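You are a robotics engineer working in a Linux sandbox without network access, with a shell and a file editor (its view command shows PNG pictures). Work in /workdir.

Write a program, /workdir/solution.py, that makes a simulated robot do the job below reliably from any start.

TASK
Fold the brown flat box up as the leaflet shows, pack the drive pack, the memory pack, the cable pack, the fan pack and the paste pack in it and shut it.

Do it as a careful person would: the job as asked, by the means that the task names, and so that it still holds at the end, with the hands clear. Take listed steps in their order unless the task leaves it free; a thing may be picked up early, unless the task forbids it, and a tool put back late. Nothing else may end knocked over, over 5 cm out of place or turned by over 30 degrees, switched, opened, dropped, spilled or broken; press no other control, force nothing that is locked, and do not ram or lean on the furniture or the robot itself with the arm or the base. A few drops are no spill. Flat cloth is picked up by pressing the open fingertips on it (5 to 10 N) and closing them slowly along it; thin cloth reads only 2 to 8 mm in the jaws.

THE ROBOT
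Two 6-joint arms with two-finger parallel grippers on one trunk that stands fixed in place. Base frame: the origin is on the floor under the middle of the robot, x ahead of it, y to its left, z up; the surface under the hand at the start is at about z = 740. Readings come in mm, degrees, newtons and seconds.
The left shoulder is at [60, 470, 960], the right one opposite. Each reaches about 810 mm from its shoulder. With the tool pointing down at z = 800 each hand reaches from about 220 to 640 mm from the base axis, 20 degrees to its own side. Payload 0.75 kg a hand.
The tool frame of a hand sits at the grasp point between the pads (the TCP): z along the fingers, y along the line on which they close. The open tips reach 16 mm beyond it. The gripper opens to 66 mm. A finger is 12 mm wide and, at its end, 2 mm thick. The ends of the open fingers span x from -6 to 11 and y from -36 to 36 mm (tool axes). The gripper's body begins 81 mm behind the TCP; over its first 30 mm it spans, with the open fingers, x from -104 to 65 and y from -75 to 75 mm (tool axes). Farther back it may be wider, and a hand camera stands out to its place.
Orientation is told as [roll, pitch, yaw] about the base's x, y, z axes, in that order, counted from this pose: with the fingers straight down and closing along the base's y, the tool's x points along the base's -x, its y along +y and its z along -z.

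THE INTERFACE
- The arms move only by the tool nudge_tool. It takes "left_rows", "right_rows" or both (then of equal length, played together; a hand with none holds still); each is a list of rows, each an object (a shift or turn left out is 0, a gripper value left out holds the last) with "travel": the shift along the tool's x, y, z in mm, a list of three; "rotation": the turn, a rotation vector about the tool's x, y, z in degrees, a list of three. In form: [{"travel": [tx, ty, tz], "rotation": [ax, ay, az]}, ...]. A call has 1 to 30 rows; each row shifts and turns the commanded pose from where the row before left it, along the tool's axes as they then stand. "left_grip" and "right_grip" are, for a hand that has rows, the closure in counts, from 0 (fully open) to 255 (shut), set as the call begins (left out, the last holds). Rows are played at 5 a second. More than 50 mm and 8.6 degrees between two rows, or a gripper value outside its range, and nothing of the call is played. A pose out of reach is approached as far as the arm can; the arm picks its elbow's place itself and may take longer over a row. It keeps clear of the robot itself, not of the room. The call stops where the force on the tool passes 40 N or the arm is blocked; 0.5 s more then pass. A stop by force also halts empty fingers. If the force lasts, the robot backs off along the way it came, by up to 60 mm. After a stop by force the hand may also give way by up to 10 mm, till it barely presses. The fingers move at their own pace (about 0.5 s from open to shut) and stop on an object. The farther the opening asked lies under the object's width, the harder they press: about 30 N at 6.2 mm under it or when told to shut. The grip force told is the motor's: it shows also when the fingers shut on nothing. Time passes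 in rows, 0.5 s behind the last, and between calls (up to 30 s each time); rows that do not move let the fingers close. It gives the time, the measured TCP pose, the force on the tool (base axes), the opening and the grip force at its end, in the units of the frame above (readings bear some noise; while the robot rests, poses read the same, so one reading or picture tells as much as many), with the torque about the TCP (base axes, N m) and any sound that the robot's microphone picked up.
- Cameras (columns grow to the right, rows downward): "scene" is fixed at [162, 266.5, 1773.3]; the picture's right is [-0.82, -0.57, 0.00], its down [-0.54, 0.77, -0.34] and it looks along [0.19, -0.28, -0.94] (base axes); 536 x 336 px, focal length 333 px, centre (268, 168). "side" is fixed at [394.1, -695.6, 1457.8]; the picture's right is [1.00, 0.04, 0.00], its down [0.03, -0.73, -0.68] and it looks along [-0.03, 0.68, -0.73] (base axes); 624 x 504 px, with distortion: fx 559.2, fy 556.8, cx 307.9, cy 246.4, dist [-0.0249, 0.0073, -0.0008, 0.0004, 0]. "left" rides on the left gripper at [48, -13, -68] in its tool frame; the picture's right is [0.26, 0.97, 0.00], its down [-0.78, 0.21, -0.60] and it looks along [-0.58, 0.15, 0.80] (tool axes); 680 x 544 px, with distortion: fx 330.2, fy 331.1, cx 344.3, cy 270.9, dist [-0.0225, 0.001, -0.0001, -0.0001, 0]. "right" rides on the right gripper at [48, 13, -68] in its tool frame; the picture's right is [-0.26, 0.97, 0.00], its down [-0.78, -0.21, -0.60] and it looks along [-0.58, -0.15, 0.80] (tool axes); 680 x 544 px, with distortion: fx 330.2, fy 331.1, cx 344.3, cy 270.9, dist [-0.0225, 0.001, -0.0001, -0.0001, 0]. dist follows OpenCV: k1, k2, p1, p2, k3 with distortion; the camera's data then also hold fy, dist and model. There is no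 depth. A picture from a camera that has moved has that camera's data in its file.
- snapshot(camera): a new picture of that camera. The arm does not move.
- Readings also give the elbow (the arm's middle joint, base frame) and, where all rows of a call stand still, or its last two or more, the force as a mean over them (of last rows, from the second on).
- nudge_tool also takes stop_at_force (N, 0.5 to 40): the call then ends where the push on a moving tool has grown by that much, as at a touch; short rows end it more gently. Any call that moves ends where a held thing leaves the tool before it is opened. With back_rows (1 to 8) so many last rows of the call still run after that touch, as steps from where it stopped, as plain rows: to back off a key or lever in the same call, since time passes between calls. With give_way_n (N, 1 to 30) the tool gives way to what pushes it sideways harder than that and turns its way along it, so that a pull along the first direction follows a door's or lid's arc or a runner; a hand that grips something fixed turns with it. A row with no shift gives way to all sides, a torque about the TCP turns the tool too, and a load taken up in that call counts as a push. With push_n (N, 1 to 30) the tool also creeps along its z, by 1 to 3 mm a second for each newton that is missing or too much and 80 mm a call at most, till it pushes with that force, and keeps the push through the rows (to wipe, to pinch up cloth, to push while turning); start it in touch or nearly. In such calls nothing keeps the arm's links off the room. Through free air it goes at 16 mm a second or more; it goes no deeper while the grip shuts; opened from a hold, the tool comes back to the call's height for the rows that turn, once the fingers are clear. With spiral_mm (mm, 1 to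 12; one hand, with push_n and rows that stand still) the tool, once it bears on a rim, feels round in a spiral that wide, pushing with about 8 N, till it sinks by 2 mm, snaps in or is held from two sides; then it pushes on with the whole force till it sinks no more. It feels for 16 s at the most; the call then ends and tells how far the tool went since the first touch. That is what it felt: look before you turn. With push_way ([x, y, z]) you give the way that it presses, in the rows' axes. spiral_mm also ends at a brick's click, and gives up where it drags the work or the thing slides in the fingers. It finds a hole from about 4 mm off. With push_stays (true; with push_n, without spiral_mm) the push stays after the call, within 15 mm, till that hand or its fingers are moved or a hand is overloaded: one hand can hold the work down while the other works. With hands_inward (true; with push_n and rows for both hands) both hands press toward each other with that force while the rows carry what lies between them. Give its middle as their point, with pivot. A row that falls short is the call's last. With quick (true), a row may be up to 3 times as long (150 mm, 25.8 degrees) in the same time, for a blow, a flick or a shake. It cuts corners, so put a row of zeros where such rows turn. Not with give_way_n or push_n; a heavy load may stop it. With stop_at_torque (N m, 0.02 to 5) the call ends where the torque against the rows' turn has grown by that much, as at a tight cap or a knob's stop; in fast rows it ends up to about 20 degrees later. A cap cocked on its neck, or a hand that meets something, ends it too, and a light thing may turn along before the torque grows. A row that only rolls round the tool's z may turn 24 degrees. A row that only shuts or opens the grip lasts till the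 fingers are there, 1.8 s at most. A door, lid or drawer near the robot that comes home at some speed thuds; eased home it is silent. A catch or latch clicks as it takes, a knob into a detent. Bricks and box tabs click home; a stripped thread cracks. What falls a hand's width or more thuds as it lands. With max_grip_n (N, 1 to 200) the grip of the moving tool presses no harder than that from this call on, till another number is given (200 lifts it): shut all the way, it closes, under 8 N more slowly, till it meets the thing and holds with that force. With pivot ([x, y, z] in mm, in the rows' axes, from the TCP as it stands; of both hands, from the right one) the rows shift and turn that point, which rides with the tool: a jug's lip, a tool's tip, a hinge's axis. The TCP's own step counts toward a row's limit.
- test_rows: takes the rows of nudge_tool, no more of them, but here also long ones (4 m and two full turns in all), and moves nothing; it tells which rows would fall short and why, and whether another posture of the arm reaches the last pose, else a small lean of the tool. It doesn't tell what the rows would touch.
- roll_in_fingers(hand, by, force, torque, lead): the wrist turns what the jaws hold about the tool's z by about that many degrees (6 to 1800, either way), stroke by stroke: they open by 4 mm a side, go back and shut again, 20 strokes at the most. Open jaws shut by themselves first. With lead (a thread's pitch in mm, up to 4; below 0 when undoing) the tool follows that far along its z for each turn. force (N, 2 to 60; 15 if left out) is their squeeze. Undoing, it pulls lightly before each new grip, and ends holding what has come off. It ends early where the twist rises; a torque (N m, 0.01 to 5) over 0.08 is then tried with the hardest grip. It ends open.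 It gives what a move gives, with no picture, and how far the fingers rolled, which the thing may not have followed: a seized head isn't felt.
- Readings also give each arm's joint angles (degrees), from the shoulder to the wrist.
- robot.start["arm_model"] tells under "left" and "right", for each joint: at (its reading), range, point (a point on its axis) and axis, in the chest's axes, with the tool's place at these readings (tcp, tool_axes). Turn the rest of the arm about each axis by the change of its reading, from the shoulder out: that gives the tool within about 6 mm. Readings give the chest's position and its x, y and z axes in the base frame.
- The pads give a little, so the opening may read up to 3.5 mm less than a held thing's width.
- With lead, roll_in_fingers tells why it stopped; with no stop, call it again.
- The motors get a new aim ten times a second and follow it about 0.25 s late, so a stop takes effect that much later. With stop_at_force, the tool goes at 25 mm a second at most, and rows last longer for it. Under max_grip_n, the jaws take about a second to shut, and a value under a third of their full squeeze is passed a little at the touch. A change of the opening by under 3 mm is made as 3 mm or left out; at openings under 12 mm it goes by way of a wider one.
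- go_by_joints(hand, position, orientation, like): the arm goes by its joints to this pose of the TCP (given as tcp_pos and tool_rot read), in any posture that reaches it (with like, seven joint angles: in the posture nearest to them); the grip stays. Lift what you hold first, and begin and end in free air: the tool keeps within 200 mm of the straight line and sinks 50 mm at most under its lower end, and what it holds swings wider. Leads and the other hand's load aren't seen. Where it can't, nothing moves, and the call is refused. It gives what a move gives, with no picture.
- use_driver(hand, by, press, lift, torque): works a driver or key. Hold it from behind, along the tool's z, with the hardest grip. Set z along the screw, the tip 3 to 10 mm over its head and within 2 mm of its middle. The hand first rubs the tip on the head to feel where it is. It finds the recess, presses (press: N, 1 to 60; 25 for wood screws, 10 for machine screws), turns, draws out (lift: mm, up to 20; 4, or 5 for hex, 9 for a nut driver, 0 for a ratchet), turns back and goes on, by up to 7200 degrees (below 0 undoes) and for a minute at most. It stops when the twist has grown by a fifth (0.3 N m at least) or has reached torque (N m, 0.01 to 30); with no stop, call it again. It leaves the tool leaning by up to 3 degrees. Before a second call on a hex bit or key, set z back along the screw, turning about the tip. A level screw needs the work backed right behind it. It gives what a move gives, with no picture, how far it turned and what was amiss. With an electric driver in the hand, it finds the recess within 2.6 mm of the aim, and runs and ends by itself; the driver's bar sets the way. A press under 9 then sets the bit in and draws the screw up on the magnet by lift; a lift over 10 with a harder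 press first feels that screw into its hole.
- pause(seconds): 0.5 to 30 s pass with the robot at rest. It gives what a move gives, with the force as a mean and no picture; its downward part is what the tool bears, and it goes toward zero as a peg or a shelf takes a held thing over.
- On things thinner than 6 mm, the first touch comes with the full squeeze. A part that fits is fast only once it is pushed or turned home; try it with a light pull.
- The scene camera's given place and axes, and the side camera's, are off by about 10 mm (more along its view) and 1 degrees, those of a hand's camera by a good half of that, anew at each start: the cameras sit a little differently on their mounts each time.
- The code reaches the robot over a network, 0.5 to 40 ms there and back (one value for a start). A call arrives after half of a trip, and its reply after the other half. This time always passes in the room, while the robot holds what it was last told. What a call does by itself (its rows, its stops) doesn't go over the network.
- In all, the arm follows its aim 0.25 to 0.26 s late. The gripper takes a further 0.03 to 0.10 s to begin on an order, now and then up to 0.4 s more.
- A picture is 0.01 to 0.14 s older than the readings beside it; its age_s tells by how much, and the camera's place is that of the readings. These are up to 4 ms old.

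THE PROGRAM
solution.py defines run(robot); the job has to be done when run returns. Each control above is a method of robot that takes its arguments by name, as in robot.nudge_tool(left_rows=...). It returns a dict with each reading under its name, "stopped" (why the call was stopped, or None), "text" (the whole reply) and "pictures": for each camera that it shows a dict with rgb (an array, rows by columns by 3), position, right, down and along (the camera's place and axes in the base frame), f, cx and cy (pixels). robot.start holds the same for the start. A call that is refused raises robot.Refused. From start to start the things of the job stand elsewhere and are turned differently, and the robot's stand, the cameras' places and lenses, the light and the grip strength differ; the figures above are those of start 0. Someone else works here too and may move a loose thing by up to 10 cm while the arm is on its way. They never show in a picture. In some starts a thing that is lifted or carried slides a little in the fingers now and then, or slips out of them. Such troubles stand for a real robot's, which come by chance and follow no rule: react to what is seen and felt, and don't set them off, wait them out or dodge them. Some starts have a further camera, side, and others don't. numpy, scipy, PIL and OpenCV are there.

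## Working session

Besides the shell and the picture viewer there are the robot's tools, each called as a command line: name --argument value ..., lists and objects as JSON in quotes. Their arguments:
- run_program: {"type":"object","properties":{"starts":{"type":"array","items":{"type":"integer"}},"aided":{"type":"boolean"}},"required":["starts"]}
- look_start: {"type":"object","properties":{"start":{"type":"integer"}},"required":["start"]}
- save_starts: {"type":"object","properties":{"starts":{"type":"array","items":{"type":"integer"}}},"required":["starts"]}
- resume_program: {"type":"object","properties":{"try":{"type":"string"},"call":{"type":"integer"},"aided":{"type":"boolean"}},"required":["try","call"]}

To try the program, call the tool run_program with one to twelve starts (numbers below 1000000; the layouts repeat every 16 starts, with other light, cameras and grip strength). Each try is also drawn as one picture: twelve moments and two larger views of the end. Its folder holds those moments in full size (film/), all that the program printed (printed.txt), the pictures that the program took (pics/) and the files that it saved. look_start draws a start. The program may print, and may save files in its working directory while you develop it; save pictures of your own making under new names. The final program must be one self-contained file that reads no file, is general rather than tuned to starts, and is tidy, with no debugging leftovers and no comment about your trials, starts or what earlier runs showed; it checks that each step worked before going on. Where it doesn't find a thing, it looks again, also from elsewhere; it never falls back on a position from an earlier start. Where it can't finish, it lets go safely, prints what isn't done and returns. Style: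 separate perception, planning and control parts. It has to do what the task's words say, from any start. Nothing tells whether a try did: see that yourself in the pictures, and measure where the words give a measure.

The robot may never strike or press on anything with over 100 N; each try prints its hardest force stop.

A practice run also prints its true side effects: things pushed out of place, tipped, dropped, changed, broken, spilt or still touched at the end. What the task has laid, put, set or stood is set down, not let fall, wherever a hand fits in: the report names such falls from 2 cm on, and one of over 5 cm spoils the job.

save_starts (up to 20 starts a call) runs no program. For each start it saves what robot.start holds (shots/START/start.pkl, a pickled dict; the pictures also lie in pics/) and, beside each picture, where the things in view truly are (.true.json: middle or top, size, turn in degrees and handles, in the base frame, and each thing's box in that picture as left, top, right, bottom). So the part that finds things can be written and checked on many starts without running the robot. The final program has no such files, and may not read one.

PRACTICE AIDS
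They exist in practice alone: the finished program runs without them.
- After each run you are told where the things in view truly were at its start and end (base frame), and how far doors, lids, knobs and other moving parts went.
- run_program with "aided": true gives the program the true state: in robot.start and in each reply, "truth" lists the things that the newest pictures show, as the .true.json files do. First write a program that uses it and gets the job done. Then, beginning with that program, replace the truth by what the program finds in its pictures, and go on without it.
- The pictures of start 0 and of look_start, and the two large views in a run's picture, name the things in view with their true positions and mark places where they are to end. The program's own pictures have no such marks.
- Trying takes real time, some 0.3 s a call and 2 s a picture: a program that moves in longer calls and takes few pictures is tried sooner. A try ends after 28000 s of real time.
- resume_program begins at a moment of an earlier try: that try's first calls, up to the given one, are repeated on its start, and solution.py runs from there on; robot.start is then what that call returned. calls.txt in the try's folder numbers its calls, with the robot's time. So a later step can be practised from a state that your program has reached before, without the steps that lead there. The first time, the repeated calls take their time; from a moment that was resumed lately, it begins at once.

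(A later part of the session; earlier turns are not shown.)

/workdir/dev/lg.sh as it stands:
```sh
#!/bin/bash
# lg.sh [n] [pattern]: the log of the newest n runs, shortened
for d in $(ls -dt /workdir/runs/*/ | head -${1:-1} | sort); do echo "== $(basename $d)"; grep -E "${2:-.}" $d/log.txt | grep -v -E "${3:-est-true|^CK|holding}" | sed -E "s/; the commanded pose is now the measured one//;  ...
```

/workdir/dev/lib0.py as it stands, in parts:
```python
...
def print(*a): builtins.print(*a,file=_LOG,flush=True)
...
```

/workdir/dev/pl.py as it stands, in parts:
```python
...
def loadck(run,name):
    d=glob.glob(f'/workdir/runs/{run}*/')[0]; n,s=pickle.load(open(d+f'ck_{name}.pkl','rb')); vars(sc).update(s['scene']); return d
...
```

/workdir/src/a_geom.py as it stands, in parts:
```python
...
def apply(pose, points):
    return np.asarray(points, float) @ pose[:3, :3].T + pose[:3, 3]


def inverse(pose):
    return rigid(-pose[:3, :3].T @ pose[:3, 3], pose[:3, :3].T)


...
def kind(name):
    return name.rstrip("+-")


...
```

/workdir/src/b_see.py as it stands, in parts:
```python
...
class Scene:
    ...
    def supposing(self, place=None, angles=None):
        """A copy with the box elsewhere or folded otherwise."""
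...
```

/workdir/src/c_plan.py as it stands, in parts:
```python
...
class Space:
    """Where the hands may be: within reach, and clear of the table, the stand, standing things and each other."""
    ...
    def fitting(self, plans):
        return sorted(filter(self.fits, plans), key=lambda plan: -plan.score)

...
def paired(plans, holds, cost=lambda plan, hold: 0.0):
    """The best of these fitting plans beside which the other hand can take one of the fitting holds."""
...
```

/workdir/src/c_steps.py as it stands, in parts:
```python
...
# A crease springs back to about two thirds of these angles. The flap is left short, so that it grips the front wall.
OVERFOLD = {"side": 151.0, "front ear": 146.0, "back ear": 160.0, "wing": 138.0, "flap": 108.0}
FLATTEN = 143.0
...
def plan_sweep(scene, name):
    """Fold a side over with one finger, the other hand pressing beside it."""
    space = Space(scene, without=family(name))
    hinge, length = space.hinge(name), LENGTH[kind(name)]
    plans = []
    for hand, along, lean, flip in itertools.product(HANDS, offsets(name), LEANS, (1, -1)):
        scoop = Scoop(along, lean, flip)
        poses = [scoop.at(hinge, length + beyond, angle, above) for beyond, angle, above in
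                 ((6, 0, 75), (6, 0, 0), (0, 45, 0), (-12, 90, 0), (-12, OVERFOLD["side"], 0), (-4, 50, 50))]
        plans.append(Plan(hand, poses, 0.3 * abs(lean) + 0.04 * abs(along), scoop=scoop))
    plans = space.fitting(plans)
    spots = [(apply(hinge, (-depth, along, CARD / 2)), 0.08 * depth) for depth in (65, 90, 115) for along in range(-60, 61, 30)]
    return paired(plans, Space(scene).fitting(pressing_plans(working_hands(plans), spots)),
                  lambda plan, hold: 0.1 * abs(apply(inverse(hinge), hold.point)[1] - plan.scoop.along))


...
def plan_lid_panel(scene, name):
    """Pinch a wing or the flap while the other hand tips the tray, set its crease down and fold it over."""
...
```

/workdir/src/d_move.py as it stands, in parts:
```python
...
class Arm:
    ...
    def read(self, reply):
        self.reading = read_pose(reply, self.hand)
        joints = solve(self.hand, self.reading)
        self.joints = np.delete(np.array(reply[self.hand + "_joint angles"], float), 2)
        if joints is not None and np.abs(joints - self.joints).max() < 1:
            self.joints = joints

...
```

```bash
cd /workdir; W=190 dev/lg.sh 1 . 'est-true|^CK|holding|room|^see|gripped|^pick| ear tip'
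```

```text
== 056_start4
>> raising side+ worth 13.6
[95] over tip(r37,141° y-59) F9,9 w66/0 | (431, -44,-9, 0) -side=46 +bear=-15 +fear=-16 +side=142
[103] t=181 SURVEY true [431. -44. -9.] was [-1.7 -0.6 -0.6] fit [-1.6 -1.4 -0.5] side-=46 | unseen ['side+']
>> raising side- worth 16.1
[114] over tip(r35,141° y2) F12,17 w66/1 | (434, -45,-11, 0) -bear=-28 -fear=-30 -side=147 +fear=-2 +side=82
[122] t=220 SURVEY true [434. -46. -11.] was [-5.1 0.3 1.4] fit [-2. -1.6 0. ] back ear-=-12 front ear-=-14 side-=85 | unseen []
>> move for folding front ear+ [432. -47.6 -11. ] -> [418. -45. 7.] None
carry right side- [432. -47.6 -11. ] -> [418. -45. 7.] 20.0 0.0
[137] t=236 SURVEY true [423. -41. 7.] was [-2.5 -1.1 0.2] fit [-1.5 -2.2 0.1] front ear-=-14 back ear-=-12 side-=85 back=1 | unseen []
>> folding front ear+ worth 29.3
[158] t=272 SURVEY true [424. -41. 8.] was [-3.4 -0.4 -0.7] fit [-1.8 -1.8 -0.6] front ear-=-14 back ear-=-12 side-=85 back=1 | unseen ['front ear+']
>> folding front ear- worth 34.5
[177] t=304 SURVEY true [423. -42. 8.] was [-1.5 -5. -0.4] fit [-1.8 -0.8 -0.5] back ear-=-12 front ear-=86 side-=86 | unseen []
>> folding back ear+ worth 24.7
[198] t=336 SURVEY true [424. -42. 7.] was [-4.1 1.1 0.6] fit [-2.9 -1.3 0.3] back ear-=-12 front ear-=86 side-=86 back=1 | unseen ['back ear+']
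>> folding back ear- worth 23.6
[218] t=370 SURVEY true [425. -42. 7.] was [-4.4 -0.4 0.2] fit [-2.3 -1.2 0.1] front ear-=86 back ear-=98 side-=86 back=1 | unseen []
>> rolling the front wall worth 37.2
[226] lifted tip(r137,3° y25) F0,4 w0/18 | (420, -41, 763, 7, 10) -bear=98 -fear=86 -side=77 +fear=84
[227] under tip(r112,3° y23) F4,3 w0/18 | (420, -37, 762, 9, 11) -bear=98 -fear=86 -side=77 +fear=84
[229] down tip(r107,17° y25) F6,-4 w0/18 | (420, -37,9, 0) fwall=12 innerwall=9 -bear=98 -fear=86 -side=88 +fear=84 walltop=10
[230] up tip(r87,86° y18) F4,3 w0/19 | (420, -36,9, 0) fwall=84 innerwall=6 -bear=98 -fear=89 -side=87 +fear=88 +side=82 walltop=7
[231] roll [-3.5 2.3] tip(r32,114° y17) F7,5 w25/0 | (420, -36,9, 0) fwall=91 innerwall=13 -bear=98 -fear=94 -side=87 +fear=92 +side=82 walltop=19
[232] roll [-3. 2.7] tip(r31,149° y11) F2,8 w51/2 | (422, -32,11, 0) fwall=91 innerwall=13 -bear=98 -fear=95 -side=87 +fear=97 +side=82 walltop=50
[233] roll [-2.3 2.8] tip(r30,-170° y11) F1,9 w51/2 | (422, -32,11, 0) fwall=89 innerwall=14 -bear=98 -fear=91 -side=88 +fear=96 +side=89 walltop=85
 !! 234 ['stopped in row 4 (right hand): the held thing left the tool']
[235] roll [-1.7 2.8] tip(r32,-155° y13) F3,6 w39/0 | (422, -33,11, 0) fwall=88 innerwall=19 -bear=98 -fear=90 -side=90 +fear=90 +side=90 walltop=97
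[236] roll [-1.5 2.8] tip(r31,-141° y14) F2,7 w32/1 | (422, -33,10, 0) fwall=88 innerwall=32 -bear=98 -fear=90 -side=90 +fear=90 +side=90 walltop=97
 !! 237 ['stopped in row 5 (right hand): the held thing left the tool']
[238] low tip(r9,147° y17) F3,5 w27/1 | (421, -37,9, 0) fwall=89 innerwall=63 -bear=98 -fear=90 -side=90 +fear=90 +side=90 walltop=97
[242] shut tip(r21,87° y17) F-3,-9 w10/21 | (423, -34, 753, 10, 6) bwall=3 fwall=90 innerwall=109 -bear=98 -fear=90 -side=92 +fear=90 +side=88 walltop=69
[244] dragged tip(r17,84° y18) F1,3 w8/14 | (422, -35, 750, 9, 5) fwall=90 innerwall=110 -bear=98 -fear=90 -side=92 +fear=90 +side=88 walltop=70
[245] dragged tip(r8,77° y18) F-1,4 w9/14 | (421, -38,8, 1) fwall=90 innerwall=109 -bear=98 -fear=90 -side=89 +fear=90 +side=88 walltop=71
[246] dragged tip(r6,82° y19) F3,9 w9/15 | (421, -39,7, 0) fwall=90 innerwall=108 -bear=98 -fear=90 -side=88 +fear=90 +side=88 walltop=72
[248] over tip(r72,94° y26) F-0,-5 w31/0 | (421, -39,7, 0) fwall=90 innerwall=105 -bear=98 -fear=90 -side=88 +fear=90 +side=88 walltop=74
 !! 250 ['heard: click, click']
[250] pressed tip(r52,94° y21) F-3,19 w0/18 | (421, -39,7, 0) fwall=90 innerwall=93 -bear=98 -fear=90 -side=89 +fear=90 +side=89 walltop=86
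[260] t=425 SURVEY true [421. -42. 7.] was [-1.2 -1.5 0. ] fit [-2.2 -2.4 -0.3] front ear-=90 back ear-=98 ridge=86 side-=89 back=1 front=90 inner=93 | unseen ['side+', 'front ear+']
>> folding flap worth 38.6
[270] tipped tip(r168,75° y4) F-2,-3 w66/0 | (423, -45, 763, 7, 14) fwall=90 innerwall=94 -fear=90 -side=89 +fear=90 +side=89 walltop=86
[271] round tip(r117,90° y1) F2,2 w66/0 | (423, -45, 763, 7, 14) fwall=90 innerwall=94 -fear=90 -side=89 +fear=90 +side=89 walltop=86
[273] down tip(r18,89° y3) F6,2 w2/23 | (424, -44,7, 1) fwall=90 innerwall=94 -fear=90 -side=89 flap=87 +fear=90 +side=89 walltop=86
[275] over tip(r17,110° y2) F7,4 w2/23 | (423, -43,7, 1) fwall=90 innerwall=94 -fear=90 -side=89 flap=106 +fear=90 +side=89 walltop=86
[285] t=454 SURVEY true [423. -41. 7.] was [-7.3 -2.1 -0.7] fit [-3. -2.8 -0.3] side-=89 back ear-=98 front ear-=90 ridge=85 flap=59 inner=94 front=90 | unseen []
>> folding wing+ worth 34.0
[295] tipped tip(r247,89° y26) F-7,-3 w66/0 | (381, -46, 840, 7, 44) fwall=90 innerwall=95 -fear=90 -side=89 +bear=94 +fear=90 +side=89 walltop=86
[296] round tip(r183,97° y23) F12,-1 w66/0 | (382, -46, 841, 7, 44) fwall=90 innerwall=95 -fear=90 -side=89 +fear=90 +side=89 walltop=86
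[298] down tip(r22,95° y23) F1,3 w2/23 | (422, -39,7, 1) fwall=90 innerwall=95 -fear=90 flap=59 +fear=90 +wing=87 +side=89 walltop=86
[300] over tip(r19,134° y20) F1,7 w2/23 | (420, -39,8, 0) fwall=90 innerwall=95 -fear=90 flap=59 +fear=90 +wing=136 +side=89 walltop=86
[306] flat tip(r45,68° y19) F8,26 w0/18 | (415, -39,11, 0) fwall=90 innerwall=95 -fear=90 flap=59 +fear=90 +wing=78 +side=89 walltop=86
[315] t=499 SURVEY true [420. -38. 8.] was [-1. -2.9 -1.1] fit [-3.4 -1.9 -0. ] side-=89 back ear-=98 front ear-=90 ridge=85 flap=59 wing-=1 inner=94 front=90 | unseen ['wing+']
>> pressing wing+ worth 37.7
[327] flat tip(r44,78° y-3) F4,28 w0/18 | (416, -40,11, 0) fwall=90 innerwall=95 -fear=90 -side=89 flap=59 +fear=90 +wing=87 walltop=85
[336] t=530 SURVEY true [417. -40. 10.] was [ 0.4 0.3 -1.8] fit [-2.9 -1.8 -0.4] side-=89 back ear-=98 front ear-=90 flap=59 ridge=85 wing-=1 inner=95 front=90 | unseen ['wing+']
>> pressing wing+ worth 37.8
[348] flat tip(r40,155° y-2) F2,4 w0/18 | (419, -41,9, 0) fwall=90 innerwall=96 -fear=90 -side=89 flap=59 +fear=90 +wing=157 walltop=85
[357] t=562 SURVEY true [419. -41. 10.] was [-4.5 -0.2 -0.3] fit [-3.4 -1.7 -0.4] side-=89 back ear-=98 front ear-=90 flap=59 ridge=84 wing-=1 inner=95 front=90 | unseen ['wing+']
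>> folding wing- worth 25.8
[367] tipped tip(r219,85° y25) F2,-2 w66/0 | (454, -39, 812, 8, 43) fwall=90 innerwall=96 -bear=98 -fear=90 -side=89 +fear=90 +side=89 walltop=84
[368] round tip(r161,93° y27) F-0,4 w66/0 | (454, -38, 812, 8, 43) fwall=90 innerwall=96 -bear=98 -fear=90 -side=89 +fear=90 walltop=84
[370] down tip(r31,77° y29) F5,21 w2/23 | (425, -47,8, 0) fwall=90 innerwall=96 -bear=98 -fear=90 -wing=88 -side=89 +fear=90 walltop=84
[372] over tip(r27,131° y27) F0,14 w2/23 | (422, -45,9, 0) fwall=90 innerwall=96 -fear=90 -wing=138 -side=89 +fear=90 walltop=84
[378] flat tip(r60,19° y32) F12,6 w0/18 | (447, -57,-2, 0) fwall=90 innerwall=96 -bear=98 -fear=90 -wing=30 -side=89 +fear=90 walltop=84
[387] t=608 SURVEY true [425. -45. 7.] was [-8.2 3.3 2.8] fit [-2.5 -0.9 0.6] side-=89 back ear-=98 front ear-=90 wing-=58 ridge=84 flap=58 inner=96 front=90 | unseen []
>> folding wing- worth 33.9
[397] tipped tip(r219,87° y0) F2,-2 w66/0 | (456, -40, 813, 7, 43) fwall=90 innerwall=97 -bear=98 -fear=90 -wing=58 -side=89 +fear=90 +side=89 walltop=84
[398] round tip(r163,96° y4) F-1,4 w66/0 | (455, -40, 813, 7, 44) fwall=90 innerwall=97 -fear=90 -wing=58 -side=89 flap=58 +fear=90 walltop=84
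[400] down tip(r29,80° y5) F6,19 w2/22 | (430, -47,7, 1) fwall=90 innerwall=97 -fear=90 -wing=90 -side=89 flap=58 +fear=90 walltop=84
[402] over tip(r24,127° y4) F2,12 w2/23 | (428, -46,7, 0) fwall=90 innerwall=97 -fear=90 -wing=138 -side=89 flap=58 +fear=90 walltop=84
[408] flat tip(r30,137° y1) F5,6 w0/18 | (426, -44,7, 0) fwall=90 innerwall=97 -fear=90 -wing=150 -side=89 flap=58 +fear=90 walltop=84
[417] t=654 SURVEY true [428. -48. 7.] was [-3.7 1.4 0.7] fit [-3.2 -1.5 0. ] side-=89 back ear-=98 wing-=88 front ear-=90 ridge=83 flap=58 inner=96 front=90 | unseen []
>> raising the lid worth 38.1
[425] tipped (427, -50, 763, 7, 15) fwall=90 innerwall=97 -fear=90 -side=89 flap=58 +fear=90 +side=89 walltop=83
[426] under (427, -50, 763, 7, 15) fwall=90 innerwall=97 -fear=90 -side=89 flap=58 +fear=90 +side=89 walltop=83
[429] raised (432, -48, 745, 6, 1) fwall=90 innerwall=97 -fear=90 -wing=88 lid=9 flap=58 +fear=90 +wing=92 walltop=83
[438] t=684 SURVEY true [427. -48. 8.] was [-3.4 -0.1 -1.5] fit [-2.2 -2.1 -0. ] flap=58 wing-=88 side-=89 back ear-=98 front ear-=90 ridge=83 inner=96 front=90 | unseen ['back']
packed drive [ -52.7 -24.6 -179.9] true [379.0, -80.0, 751.0] 9.0 tilt 0
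packed memory [ -1.7 -35.3 179.2] true [432.0, -83.0, 751.0] 8.0 tilt 0
packed cable [ 56.2 -38.6 -0.7] true [485.0, -79.0, 752.0] 8.0 tilt 0
packed fan [56.1 58.7 88.6] true [471.0, 6.0, 752.0] -172.0 tilt 0
packed paste [-27. 45.8 -88.6] true [392.0, -6.0, 752.0] -81.0 tilt 0
[554] t=848 SURVEY true [433. -47. 8.] was [-4.8 -2.2 0.6] fit [-2.7 -1.2 0.3] wing-=88 flap=58 front ear-=90 back ear-=85 ridge=83 back=34 side-=89 wing+=92 | unseen []
>> shutting the lid worth 40.0
[571] ridge (446, -122,8, 0) fwall=90 innerwall=97 -fear=90 -side=89 flap=58 +fear=90 +side=89 walltop=83
 r tip [ -6.5 -81.3 39.1] err [ -7.2 -3.4 -14.9] rot [-0.9 1.2 0.3] F [-1 -1 3] w 0.0 18.3
[572] close (477, -300,9, 0) bwall=26 -bear=86 -wing=88 -side=89 lid=9 flap=58 +bear=93 +wing=92 +side=89
 l tip [ 5.4 22.8 105.5] err [ 5.4 4.5 -2. ] rot [0.2 0.4 0.7] F [-4 13 6] w 0.0 17.9
[575] ajar (480, -321,11, 0) bwall=29 -bear=86 -wing=88 -side=89 flap=58 +bear=93 +wing=92 +side=89
 l tip [-5.6 10.2 91. ] err [-5.6 -1.3 -4.1] rot [ 0.2 0.6 -0.2] F [-5 9 4] w 0.0 17.6
[579] astride (480, -321,11, 0) bwall=29 -bear=86 -wing=88 -side=89 flap=58 +bear=93 +wing=92 +side=89
 r tip [-25.3 -85.9 117. ] err [-0.3 -0.2 2. ] rot [-0.1 -0.2 -0. ] F [1 0 3] w 45.0 0.0
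[586] stop (480, -322,11, 0) bwall=29 -bear=86 -wing=88 -side=89 flap=58 +bear=93 +wing=92 +side=89
 l tip [-20.8 117.1 1.5] err [-1.8 3.1 -0.1] rot [ 0.4 0.6 -0.1] F [-8 11 23] w 0.0 18.2
[588] tuck -2 (480, -322,11, 0) bwall=29 -bear=86 -wing=88 -side=89 flap=58 +bear=93 +wing=92 +side=89
[589] tuck -3 (480, -322,11, 0) bwall=29 -bear=86 -wing=88 -side=89 flap=58 +bear=93 +wing=92 +side=89
[590] tuck -3 (480, -322,11, 0) bwall=29 -bear=86 -wing=88 -side=89 flap=58 +bear=93 +wing=92 +side=89
[591] tuck -3 (480, -322,11, 0) bwall=29 -bear=86 -wing=88 -side=89 flap=58 +bear=93 +wing=92 +side=89
[592] tuck -3 (480, -322,11, 0) bwall=29 -bear=86 -wing=88 -side=89 flap=58 +bear=93 +wing=92 +side=89
[593] tuck -3 (480, -322,11, 0) bwall=28 -bear=86 -wing=88 -side=89 flap=58 +bear=93 +wing=92 +side=89
[594] tucked (480, -322,11, 0) bwall=16 -bear=86 -wing=88 -side=89 flap=58 +bear=93 +wing=92 +side=89
[602] t=919 SURVEY true [ 480. -322. 11.] was [-53.4 259. -2.6] fit [-1.7 -0. 0.2] wing-=88 flap=58 back ear-=86 wing+=92 back=19 back ear+=93 side-=89 side+=89 | unseen []
>> move for raising the lid [ 478.3 -322. 11.2] -> [418. -45. 7.] None
carry right side- [ 478.3 -322. 11.2] -> [418. -45. 7.] 20.0 0.0
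[618] t=945 SURVEY true [426. -55. 6.] was [-3.3 9.7 0.6] fit [-2.5 -1.7 0.4] wing-=88 front ear-=90 flap=58 back ear-=86 ridge=83 side-=89 back=21 front=90 | unseen []
>> raising the lid worth 40.0
[628] tipped (425, -72, 763, 7, 14) fwall=90 innerwall=98 -fear=90 -side=89 flap=58 +bear=93 +fear=90 +side=89 walltop=83
[629] under (425, -72, 763, 7, 14) fwall=90 innerwall=98 -fear=90 -side=89 flap=58 +fear=90 +side=89 walltop=83
[632] raised (421, -52,7, 0) fwall=90 innerwall=98 -fear=90 -wing=88 lid=18 flap=58 +fear=90 +wing=92 walltop=83
[641] t=976 SURVEY true [421. -52. 7.] was [ -1. -18.5 -0.4] fit [-2.6 -1.2 0. ] flap=58 wing-=88 side-=89 lid=5 front ear-=90 back ear-=92 ridge=82 inner=97 front=90 | unseen ['back']
GIVEN UP shutting the lid
```

View /workdir/runs/056_start4/film.png

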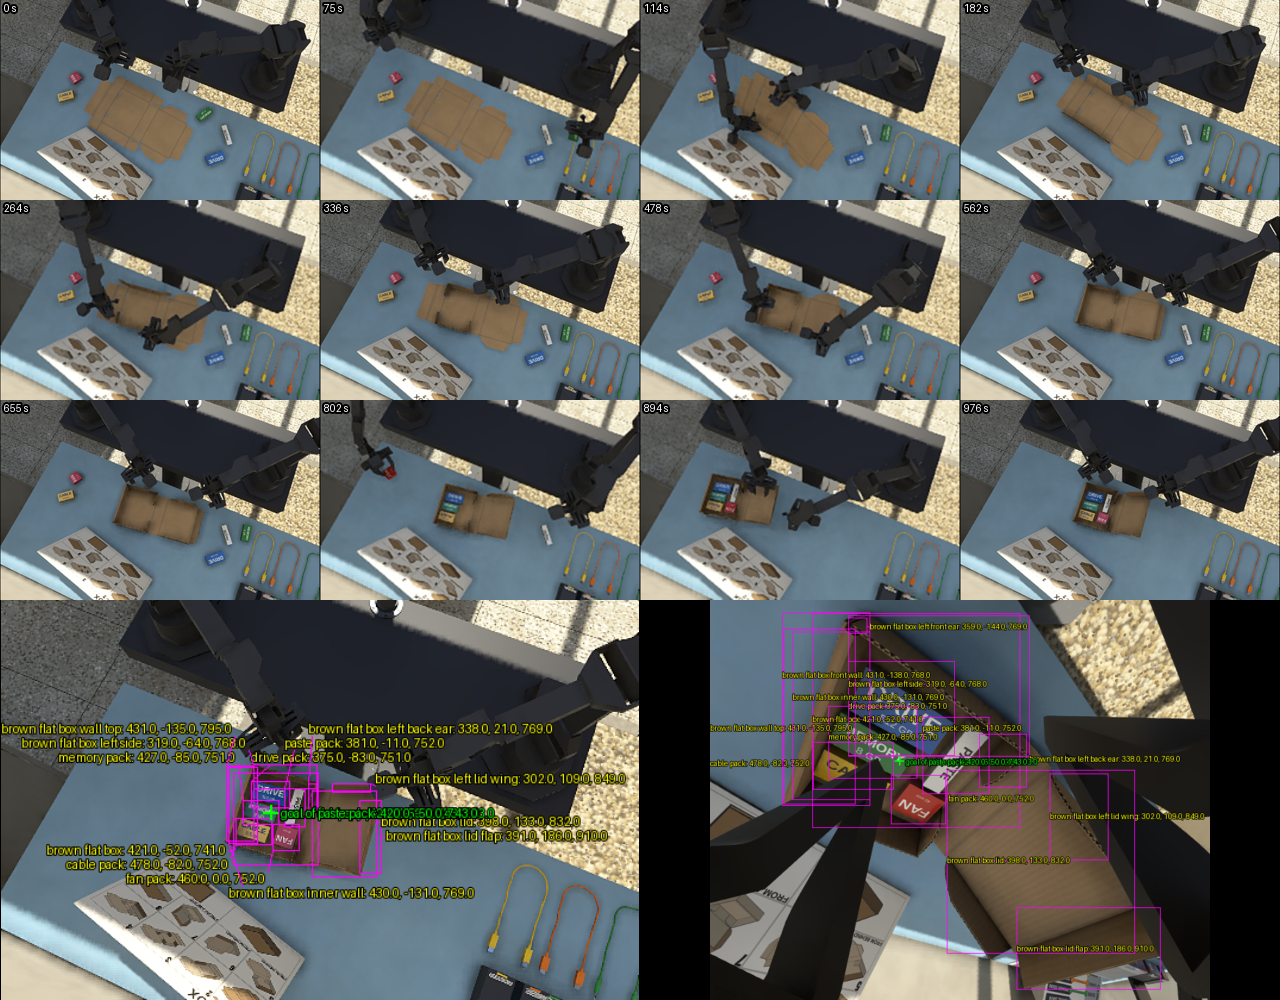

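```bash
cd /workdir
cat dev/pl.py | cut -c1-220
```

```text
import sys,pickle,glob,os
os.chdir('/tmp'); exec(''.join(open(f).read() for f in sorted(glob.glob('/workdir/src/[a-y]_*.py'))))
np.set_printoptions(precision=0,suppress=True,linewidth=200)
st=pickle.load(open('/workdir/shots/5/start.pkl','rb')); sc=Scene(st)
import json,time
def truth(k):
    D={}
    for f in glob.glob(f'/workdir/shots/{k}/pics/*.true.json'):
        d=json.load(open(f)); d=d if isinstance(d,list) else [v for v in d.values() if isinstance(v,list)][0]
        D.update({x['name']:x for x in d})
    return D
def why(space,hand,pose,opening=66):
    j=solve(hand,pose)
    if j is None: return 'far'
    own=balls(hand,pose,j,opening); m={'jnt%d'%np.minimum(j-JOINT_RANGE[0],JOINT_RANGE[1]-j).argmin():2*min((j-JOINT_RANGE[0]).min(),(JOINT_RANGE[1]-j).min()),'str':.8*(j[2]-STRETCHED),
      'tab':3*((own[FINGERS:,2]-own[FINGERS:,3]).min()-TABLE-4),'stand':(np.maximum(own[:,0]-PLATFORM_X,own[:,2]-PLATFORM_Z)-own[:,3]).min()-16}
    if space.things is not None: d=space.things.query(own[:,:3])[0]-own[:,3]; m['thing%d'%d.argmin()]=2*(d.min()-3)
    k=min(m,key=m.get); return '%s %.0f'%(k,m[k])
def show(p,space=None):
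    if p is None: print(None); return
    space=space or Space(sc)
    for q in (p,getattr(p,'hold',None)):
        if q is not None: print(' ',q.hand,'room %.0f pen %.0f'%(q.room,q.penalty),vars(q.scoop) if hasattr(q,'scoop') else '','lean %.0f'%math.degrees(math.acos(-q.poses[0][2,2])),[why(space,q.hand,x,q.opening) for x in
def loadck(run,name):
    d=glob.glob(f'/workdir/runs/{run}*/')[0]; n,s=pickle.load(open(d+f'ck_{name}.pkl','rb')); vars(sc).update(s['scene']); return d
def pic(f):
    d=json.load(open(f[:-4]+'.json')); d['rgb']=cv2.imread(f)[...,::-1]; return Picture(os.path.basename(f)[:-4].split('_')[1],d)
def rect(p,frame,u,v,z,k=6,grid=10):
    U,V=np.meshgrid(np.arange(*u,1/k),np.arange(v[1],v[0],-1/k)); px=p.project(sc.camera(p),apply(frame,np.stack([U,V,np.full(U.shape,z)],-1))).astype(np.float32)
    im=cv2.remap(p.rgb[...,::-1].copy(),px[...,0],px[...,1],cv2.INTER_CUBIC); im=(255*(np.clip(im,0,255)/255)**.6).astype(np.uint8)
    for a in range(int(np.ceil(u[0]/grid))*grid,int(u[1]),grid): x=int((a-u[0])*k); cv2.line(im,(x,0),(x,8),(0,255,255)); cv2.putText(im,str(a),(x-10,20),0,.35,(0,255,255))
    for a in range(int(np.ceil(v[0]/grid))*grid,int(v[1]),grid): y=int((v[1]-a)*k); cv2.line(im,(0,y),(8,y),(0,255,255)); cv2.putText(im,str(a),(10,y+4),0,.35,(0,255,255))
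    return im
```

```bash
cd /workdir; python3 - <<'E'
p='src/c_steps.py'; s=open(p).read()
s=s.replace('''for depth in (65, 90, 115) for along in range(-60, 61, 30)]
    return paired(plans, Space(scene).fitting(pressing_plans''','''for depth in (65, 90, 115)
             for along in (-75, -60, -30, 0, 30, 60, 75)[slice(None) if kind(name) == "wing" else slice(1, -1)]]
    return paired(plans, Space(scene).fitting(pressing_plans''')
s=s.replace('"wing": 138.0, "flap": 108.0}','"wing": 155.0, "flap": 108.0}').replace('(-12, OVERFOLD["side"], 0)','(-12, OVERFOLD[kind(name)], 0)')
open(p,'w').write(s)
E
cat > /tmp/t.py <<'E'
exec(open('/workdir/dev/pl.py').read())
loadck('056_start4','10'); sc.loose={}
print(sc.place,sc.angles)
for yaw in (7,-7,-21):
  for y in (-45,-95,-145):
    o=[]
    for x in (400,418):
      for name in ('wing+','wing-'):
        s=sc.supposing(np.array([x,y,yaw],float),{'flap':58,'wing+':60,'wing-':60 if name=='wing-' else 0})
        p=plan_sweep(s,name)
        o.append('None' if p is None else '%s %.0f (%s)'%(p.hand[0],p.worth,np.round(apply(inverse(s.frame),p.hold.point)[:2])))
    print(yaw,y,o)
E
time python3 /tmp/t.py
```

```text
[419. -44.   7.] {'front': np.float64(89.46206051141247), 'ridge': np.float64(86.05319841285447), 'inner': np.float64(93.00961718052856), 'back': np.float64(1.7676950380265555), 'lid': np.float64(-2.330916725674081), 'flap': np.float64(0.010605412233554977), 'side+': np.float64(88.8059150858339), 'front ear+': np.float64(88.20369882420445), 'back ear+': np.float64(95.84106940996016), 'wing+': np.float64(0.0028306377263738543), 'side-': np.float64(89.60933075295858), 'front ear-': np.float64(87.88096173493022), 'back ear-': np.float64(98.18928391039812), 'wing-': np.float64(0.03542289279270053)}
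7 -45 ['l 14 ([-19. 176.])', 'None', 'l 17 ([-19. 161.])', 'None']
7 -95 ['l 17 ([ 31. 161.])', 'None', 'l 17 ([ 31. 161.])', 'r -7 ([ -6. 266.])']
7 -145 ['l 17 ([ 31. 161.])', 'None', 'l 16 ([  6. 161.])', 'r -7 ([ -6. 266.])']
-7 -45 ['l 5 ([-19. 161.])', 'l 13 ([-31. 161.])', 'l -5 ([  6. 161.])', 'l 10 ([-31. 161.])']
-7 -95 ['l 8 ([ 31. 176.])', 'l 17 ([-31. 161.])', 'l -4 ([ 31. 176.])', 'l 17 ([-31. 161.])']
-7 -145 ['l -2 ([ 31. 206.])', 'l 17 ([-31. 161.])', 'None', 'l 17 ([-31. 161.])']
-21 -45 ['None', 'l 8 ([-31. 161.])', 'None', 'l 5 ([-31. 161.])']
-21 -95 ['None', 'l 17 ([-31. 161.])', 'None', 'l 17 ([-31. 161.])']
-21 -145 ['None', 'l 18 ([-31. 161.])', 'None', 'l 18 ([-31. 161.])']
real	0m19.768s
user	0m19.763s
sys	0m0.100s
```

```bash
cd /workdir; cat > /tmp/t.py <<'E'
exec(open('/workdir/dev/pl.py').read())
loadck('056_start4','10'); sc.loose={}
w=lambda p:'--' if p is None else '%2.0f'%p.worth
for yaw in (7,3,0,-3,-7):
  for y in (-45,-70,-95):
    o=[]
    for x in (385,400,418):
      pl=np.array([x,y,yaw],float); r=[]
      for name in ('wing+','wing-'):
        r.append(w(plan_sweep(sc.supposing(pl,{'flap':58,'wing+':60,'wing-':60 if name=='wing-' else 0}),name)))
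      if '--' not in r:
        r+=[w(plan_lid_panel(sc.supposing(pl,{'flap':58*(n!='flap'),'wing+':90*(n=='wing-')}),n)) for n in ('flap','wing+','wing-')]
      o.append(' '.join(r).ljust(15))
    print(yaw,y,' | '.join(o))
E
time python3 /tmp/t.py
```

```text
7 -45 15 --           | 14 --           | 17 --          
7 -70 17 --           | 17 --           | 17 -7 39 -- -- 
7 -95 17 --           | 17 --           | 17 -7 39 -- -- 
3 -45 14 --           | 17 --           | 14 -1 39 -- -- 
3 -70 17 --           | 17 --           | 16  1 39 -- -- 
3 -95 17 --           | 17 --           | 17  1 39 -- -- 
0 -45 13 --           | 10 -2 39 -- --  | 10 12 39 -- -- 
0 -70 18 --           | 15 -2 39 -- --  | 14 16 39 -- -- 
0 -95 18 --           | 17 -2 39 -- --  | 15 15 39 -- -- 
-3 -45 12 -2 39 -- --  | 11  9 39 -- --  |  5 10 39 -- -- 
-3 -70 17 -2 39 -- --  | 14 11 39 -- --  | 11 17 39 -- -- 
-3 -95 18 -2 39 -- --  | 15 12 39 -- --  | 12 17 39 -- -- 
-7 -45 11 12 39 -- --  |  5 13 39 -- --  | -5 10 39 -- -- 
-7 -70 13 15 39 -- --  |  8 17 39 -- --  | -4 17 39 -- -- 
-7 -95 14 16 39 -- --  |  8 17 39 -- --  | -4 17 39 -- -- 
real	0m55.743s
user	0m54.533s
sys	0m0.215s
```

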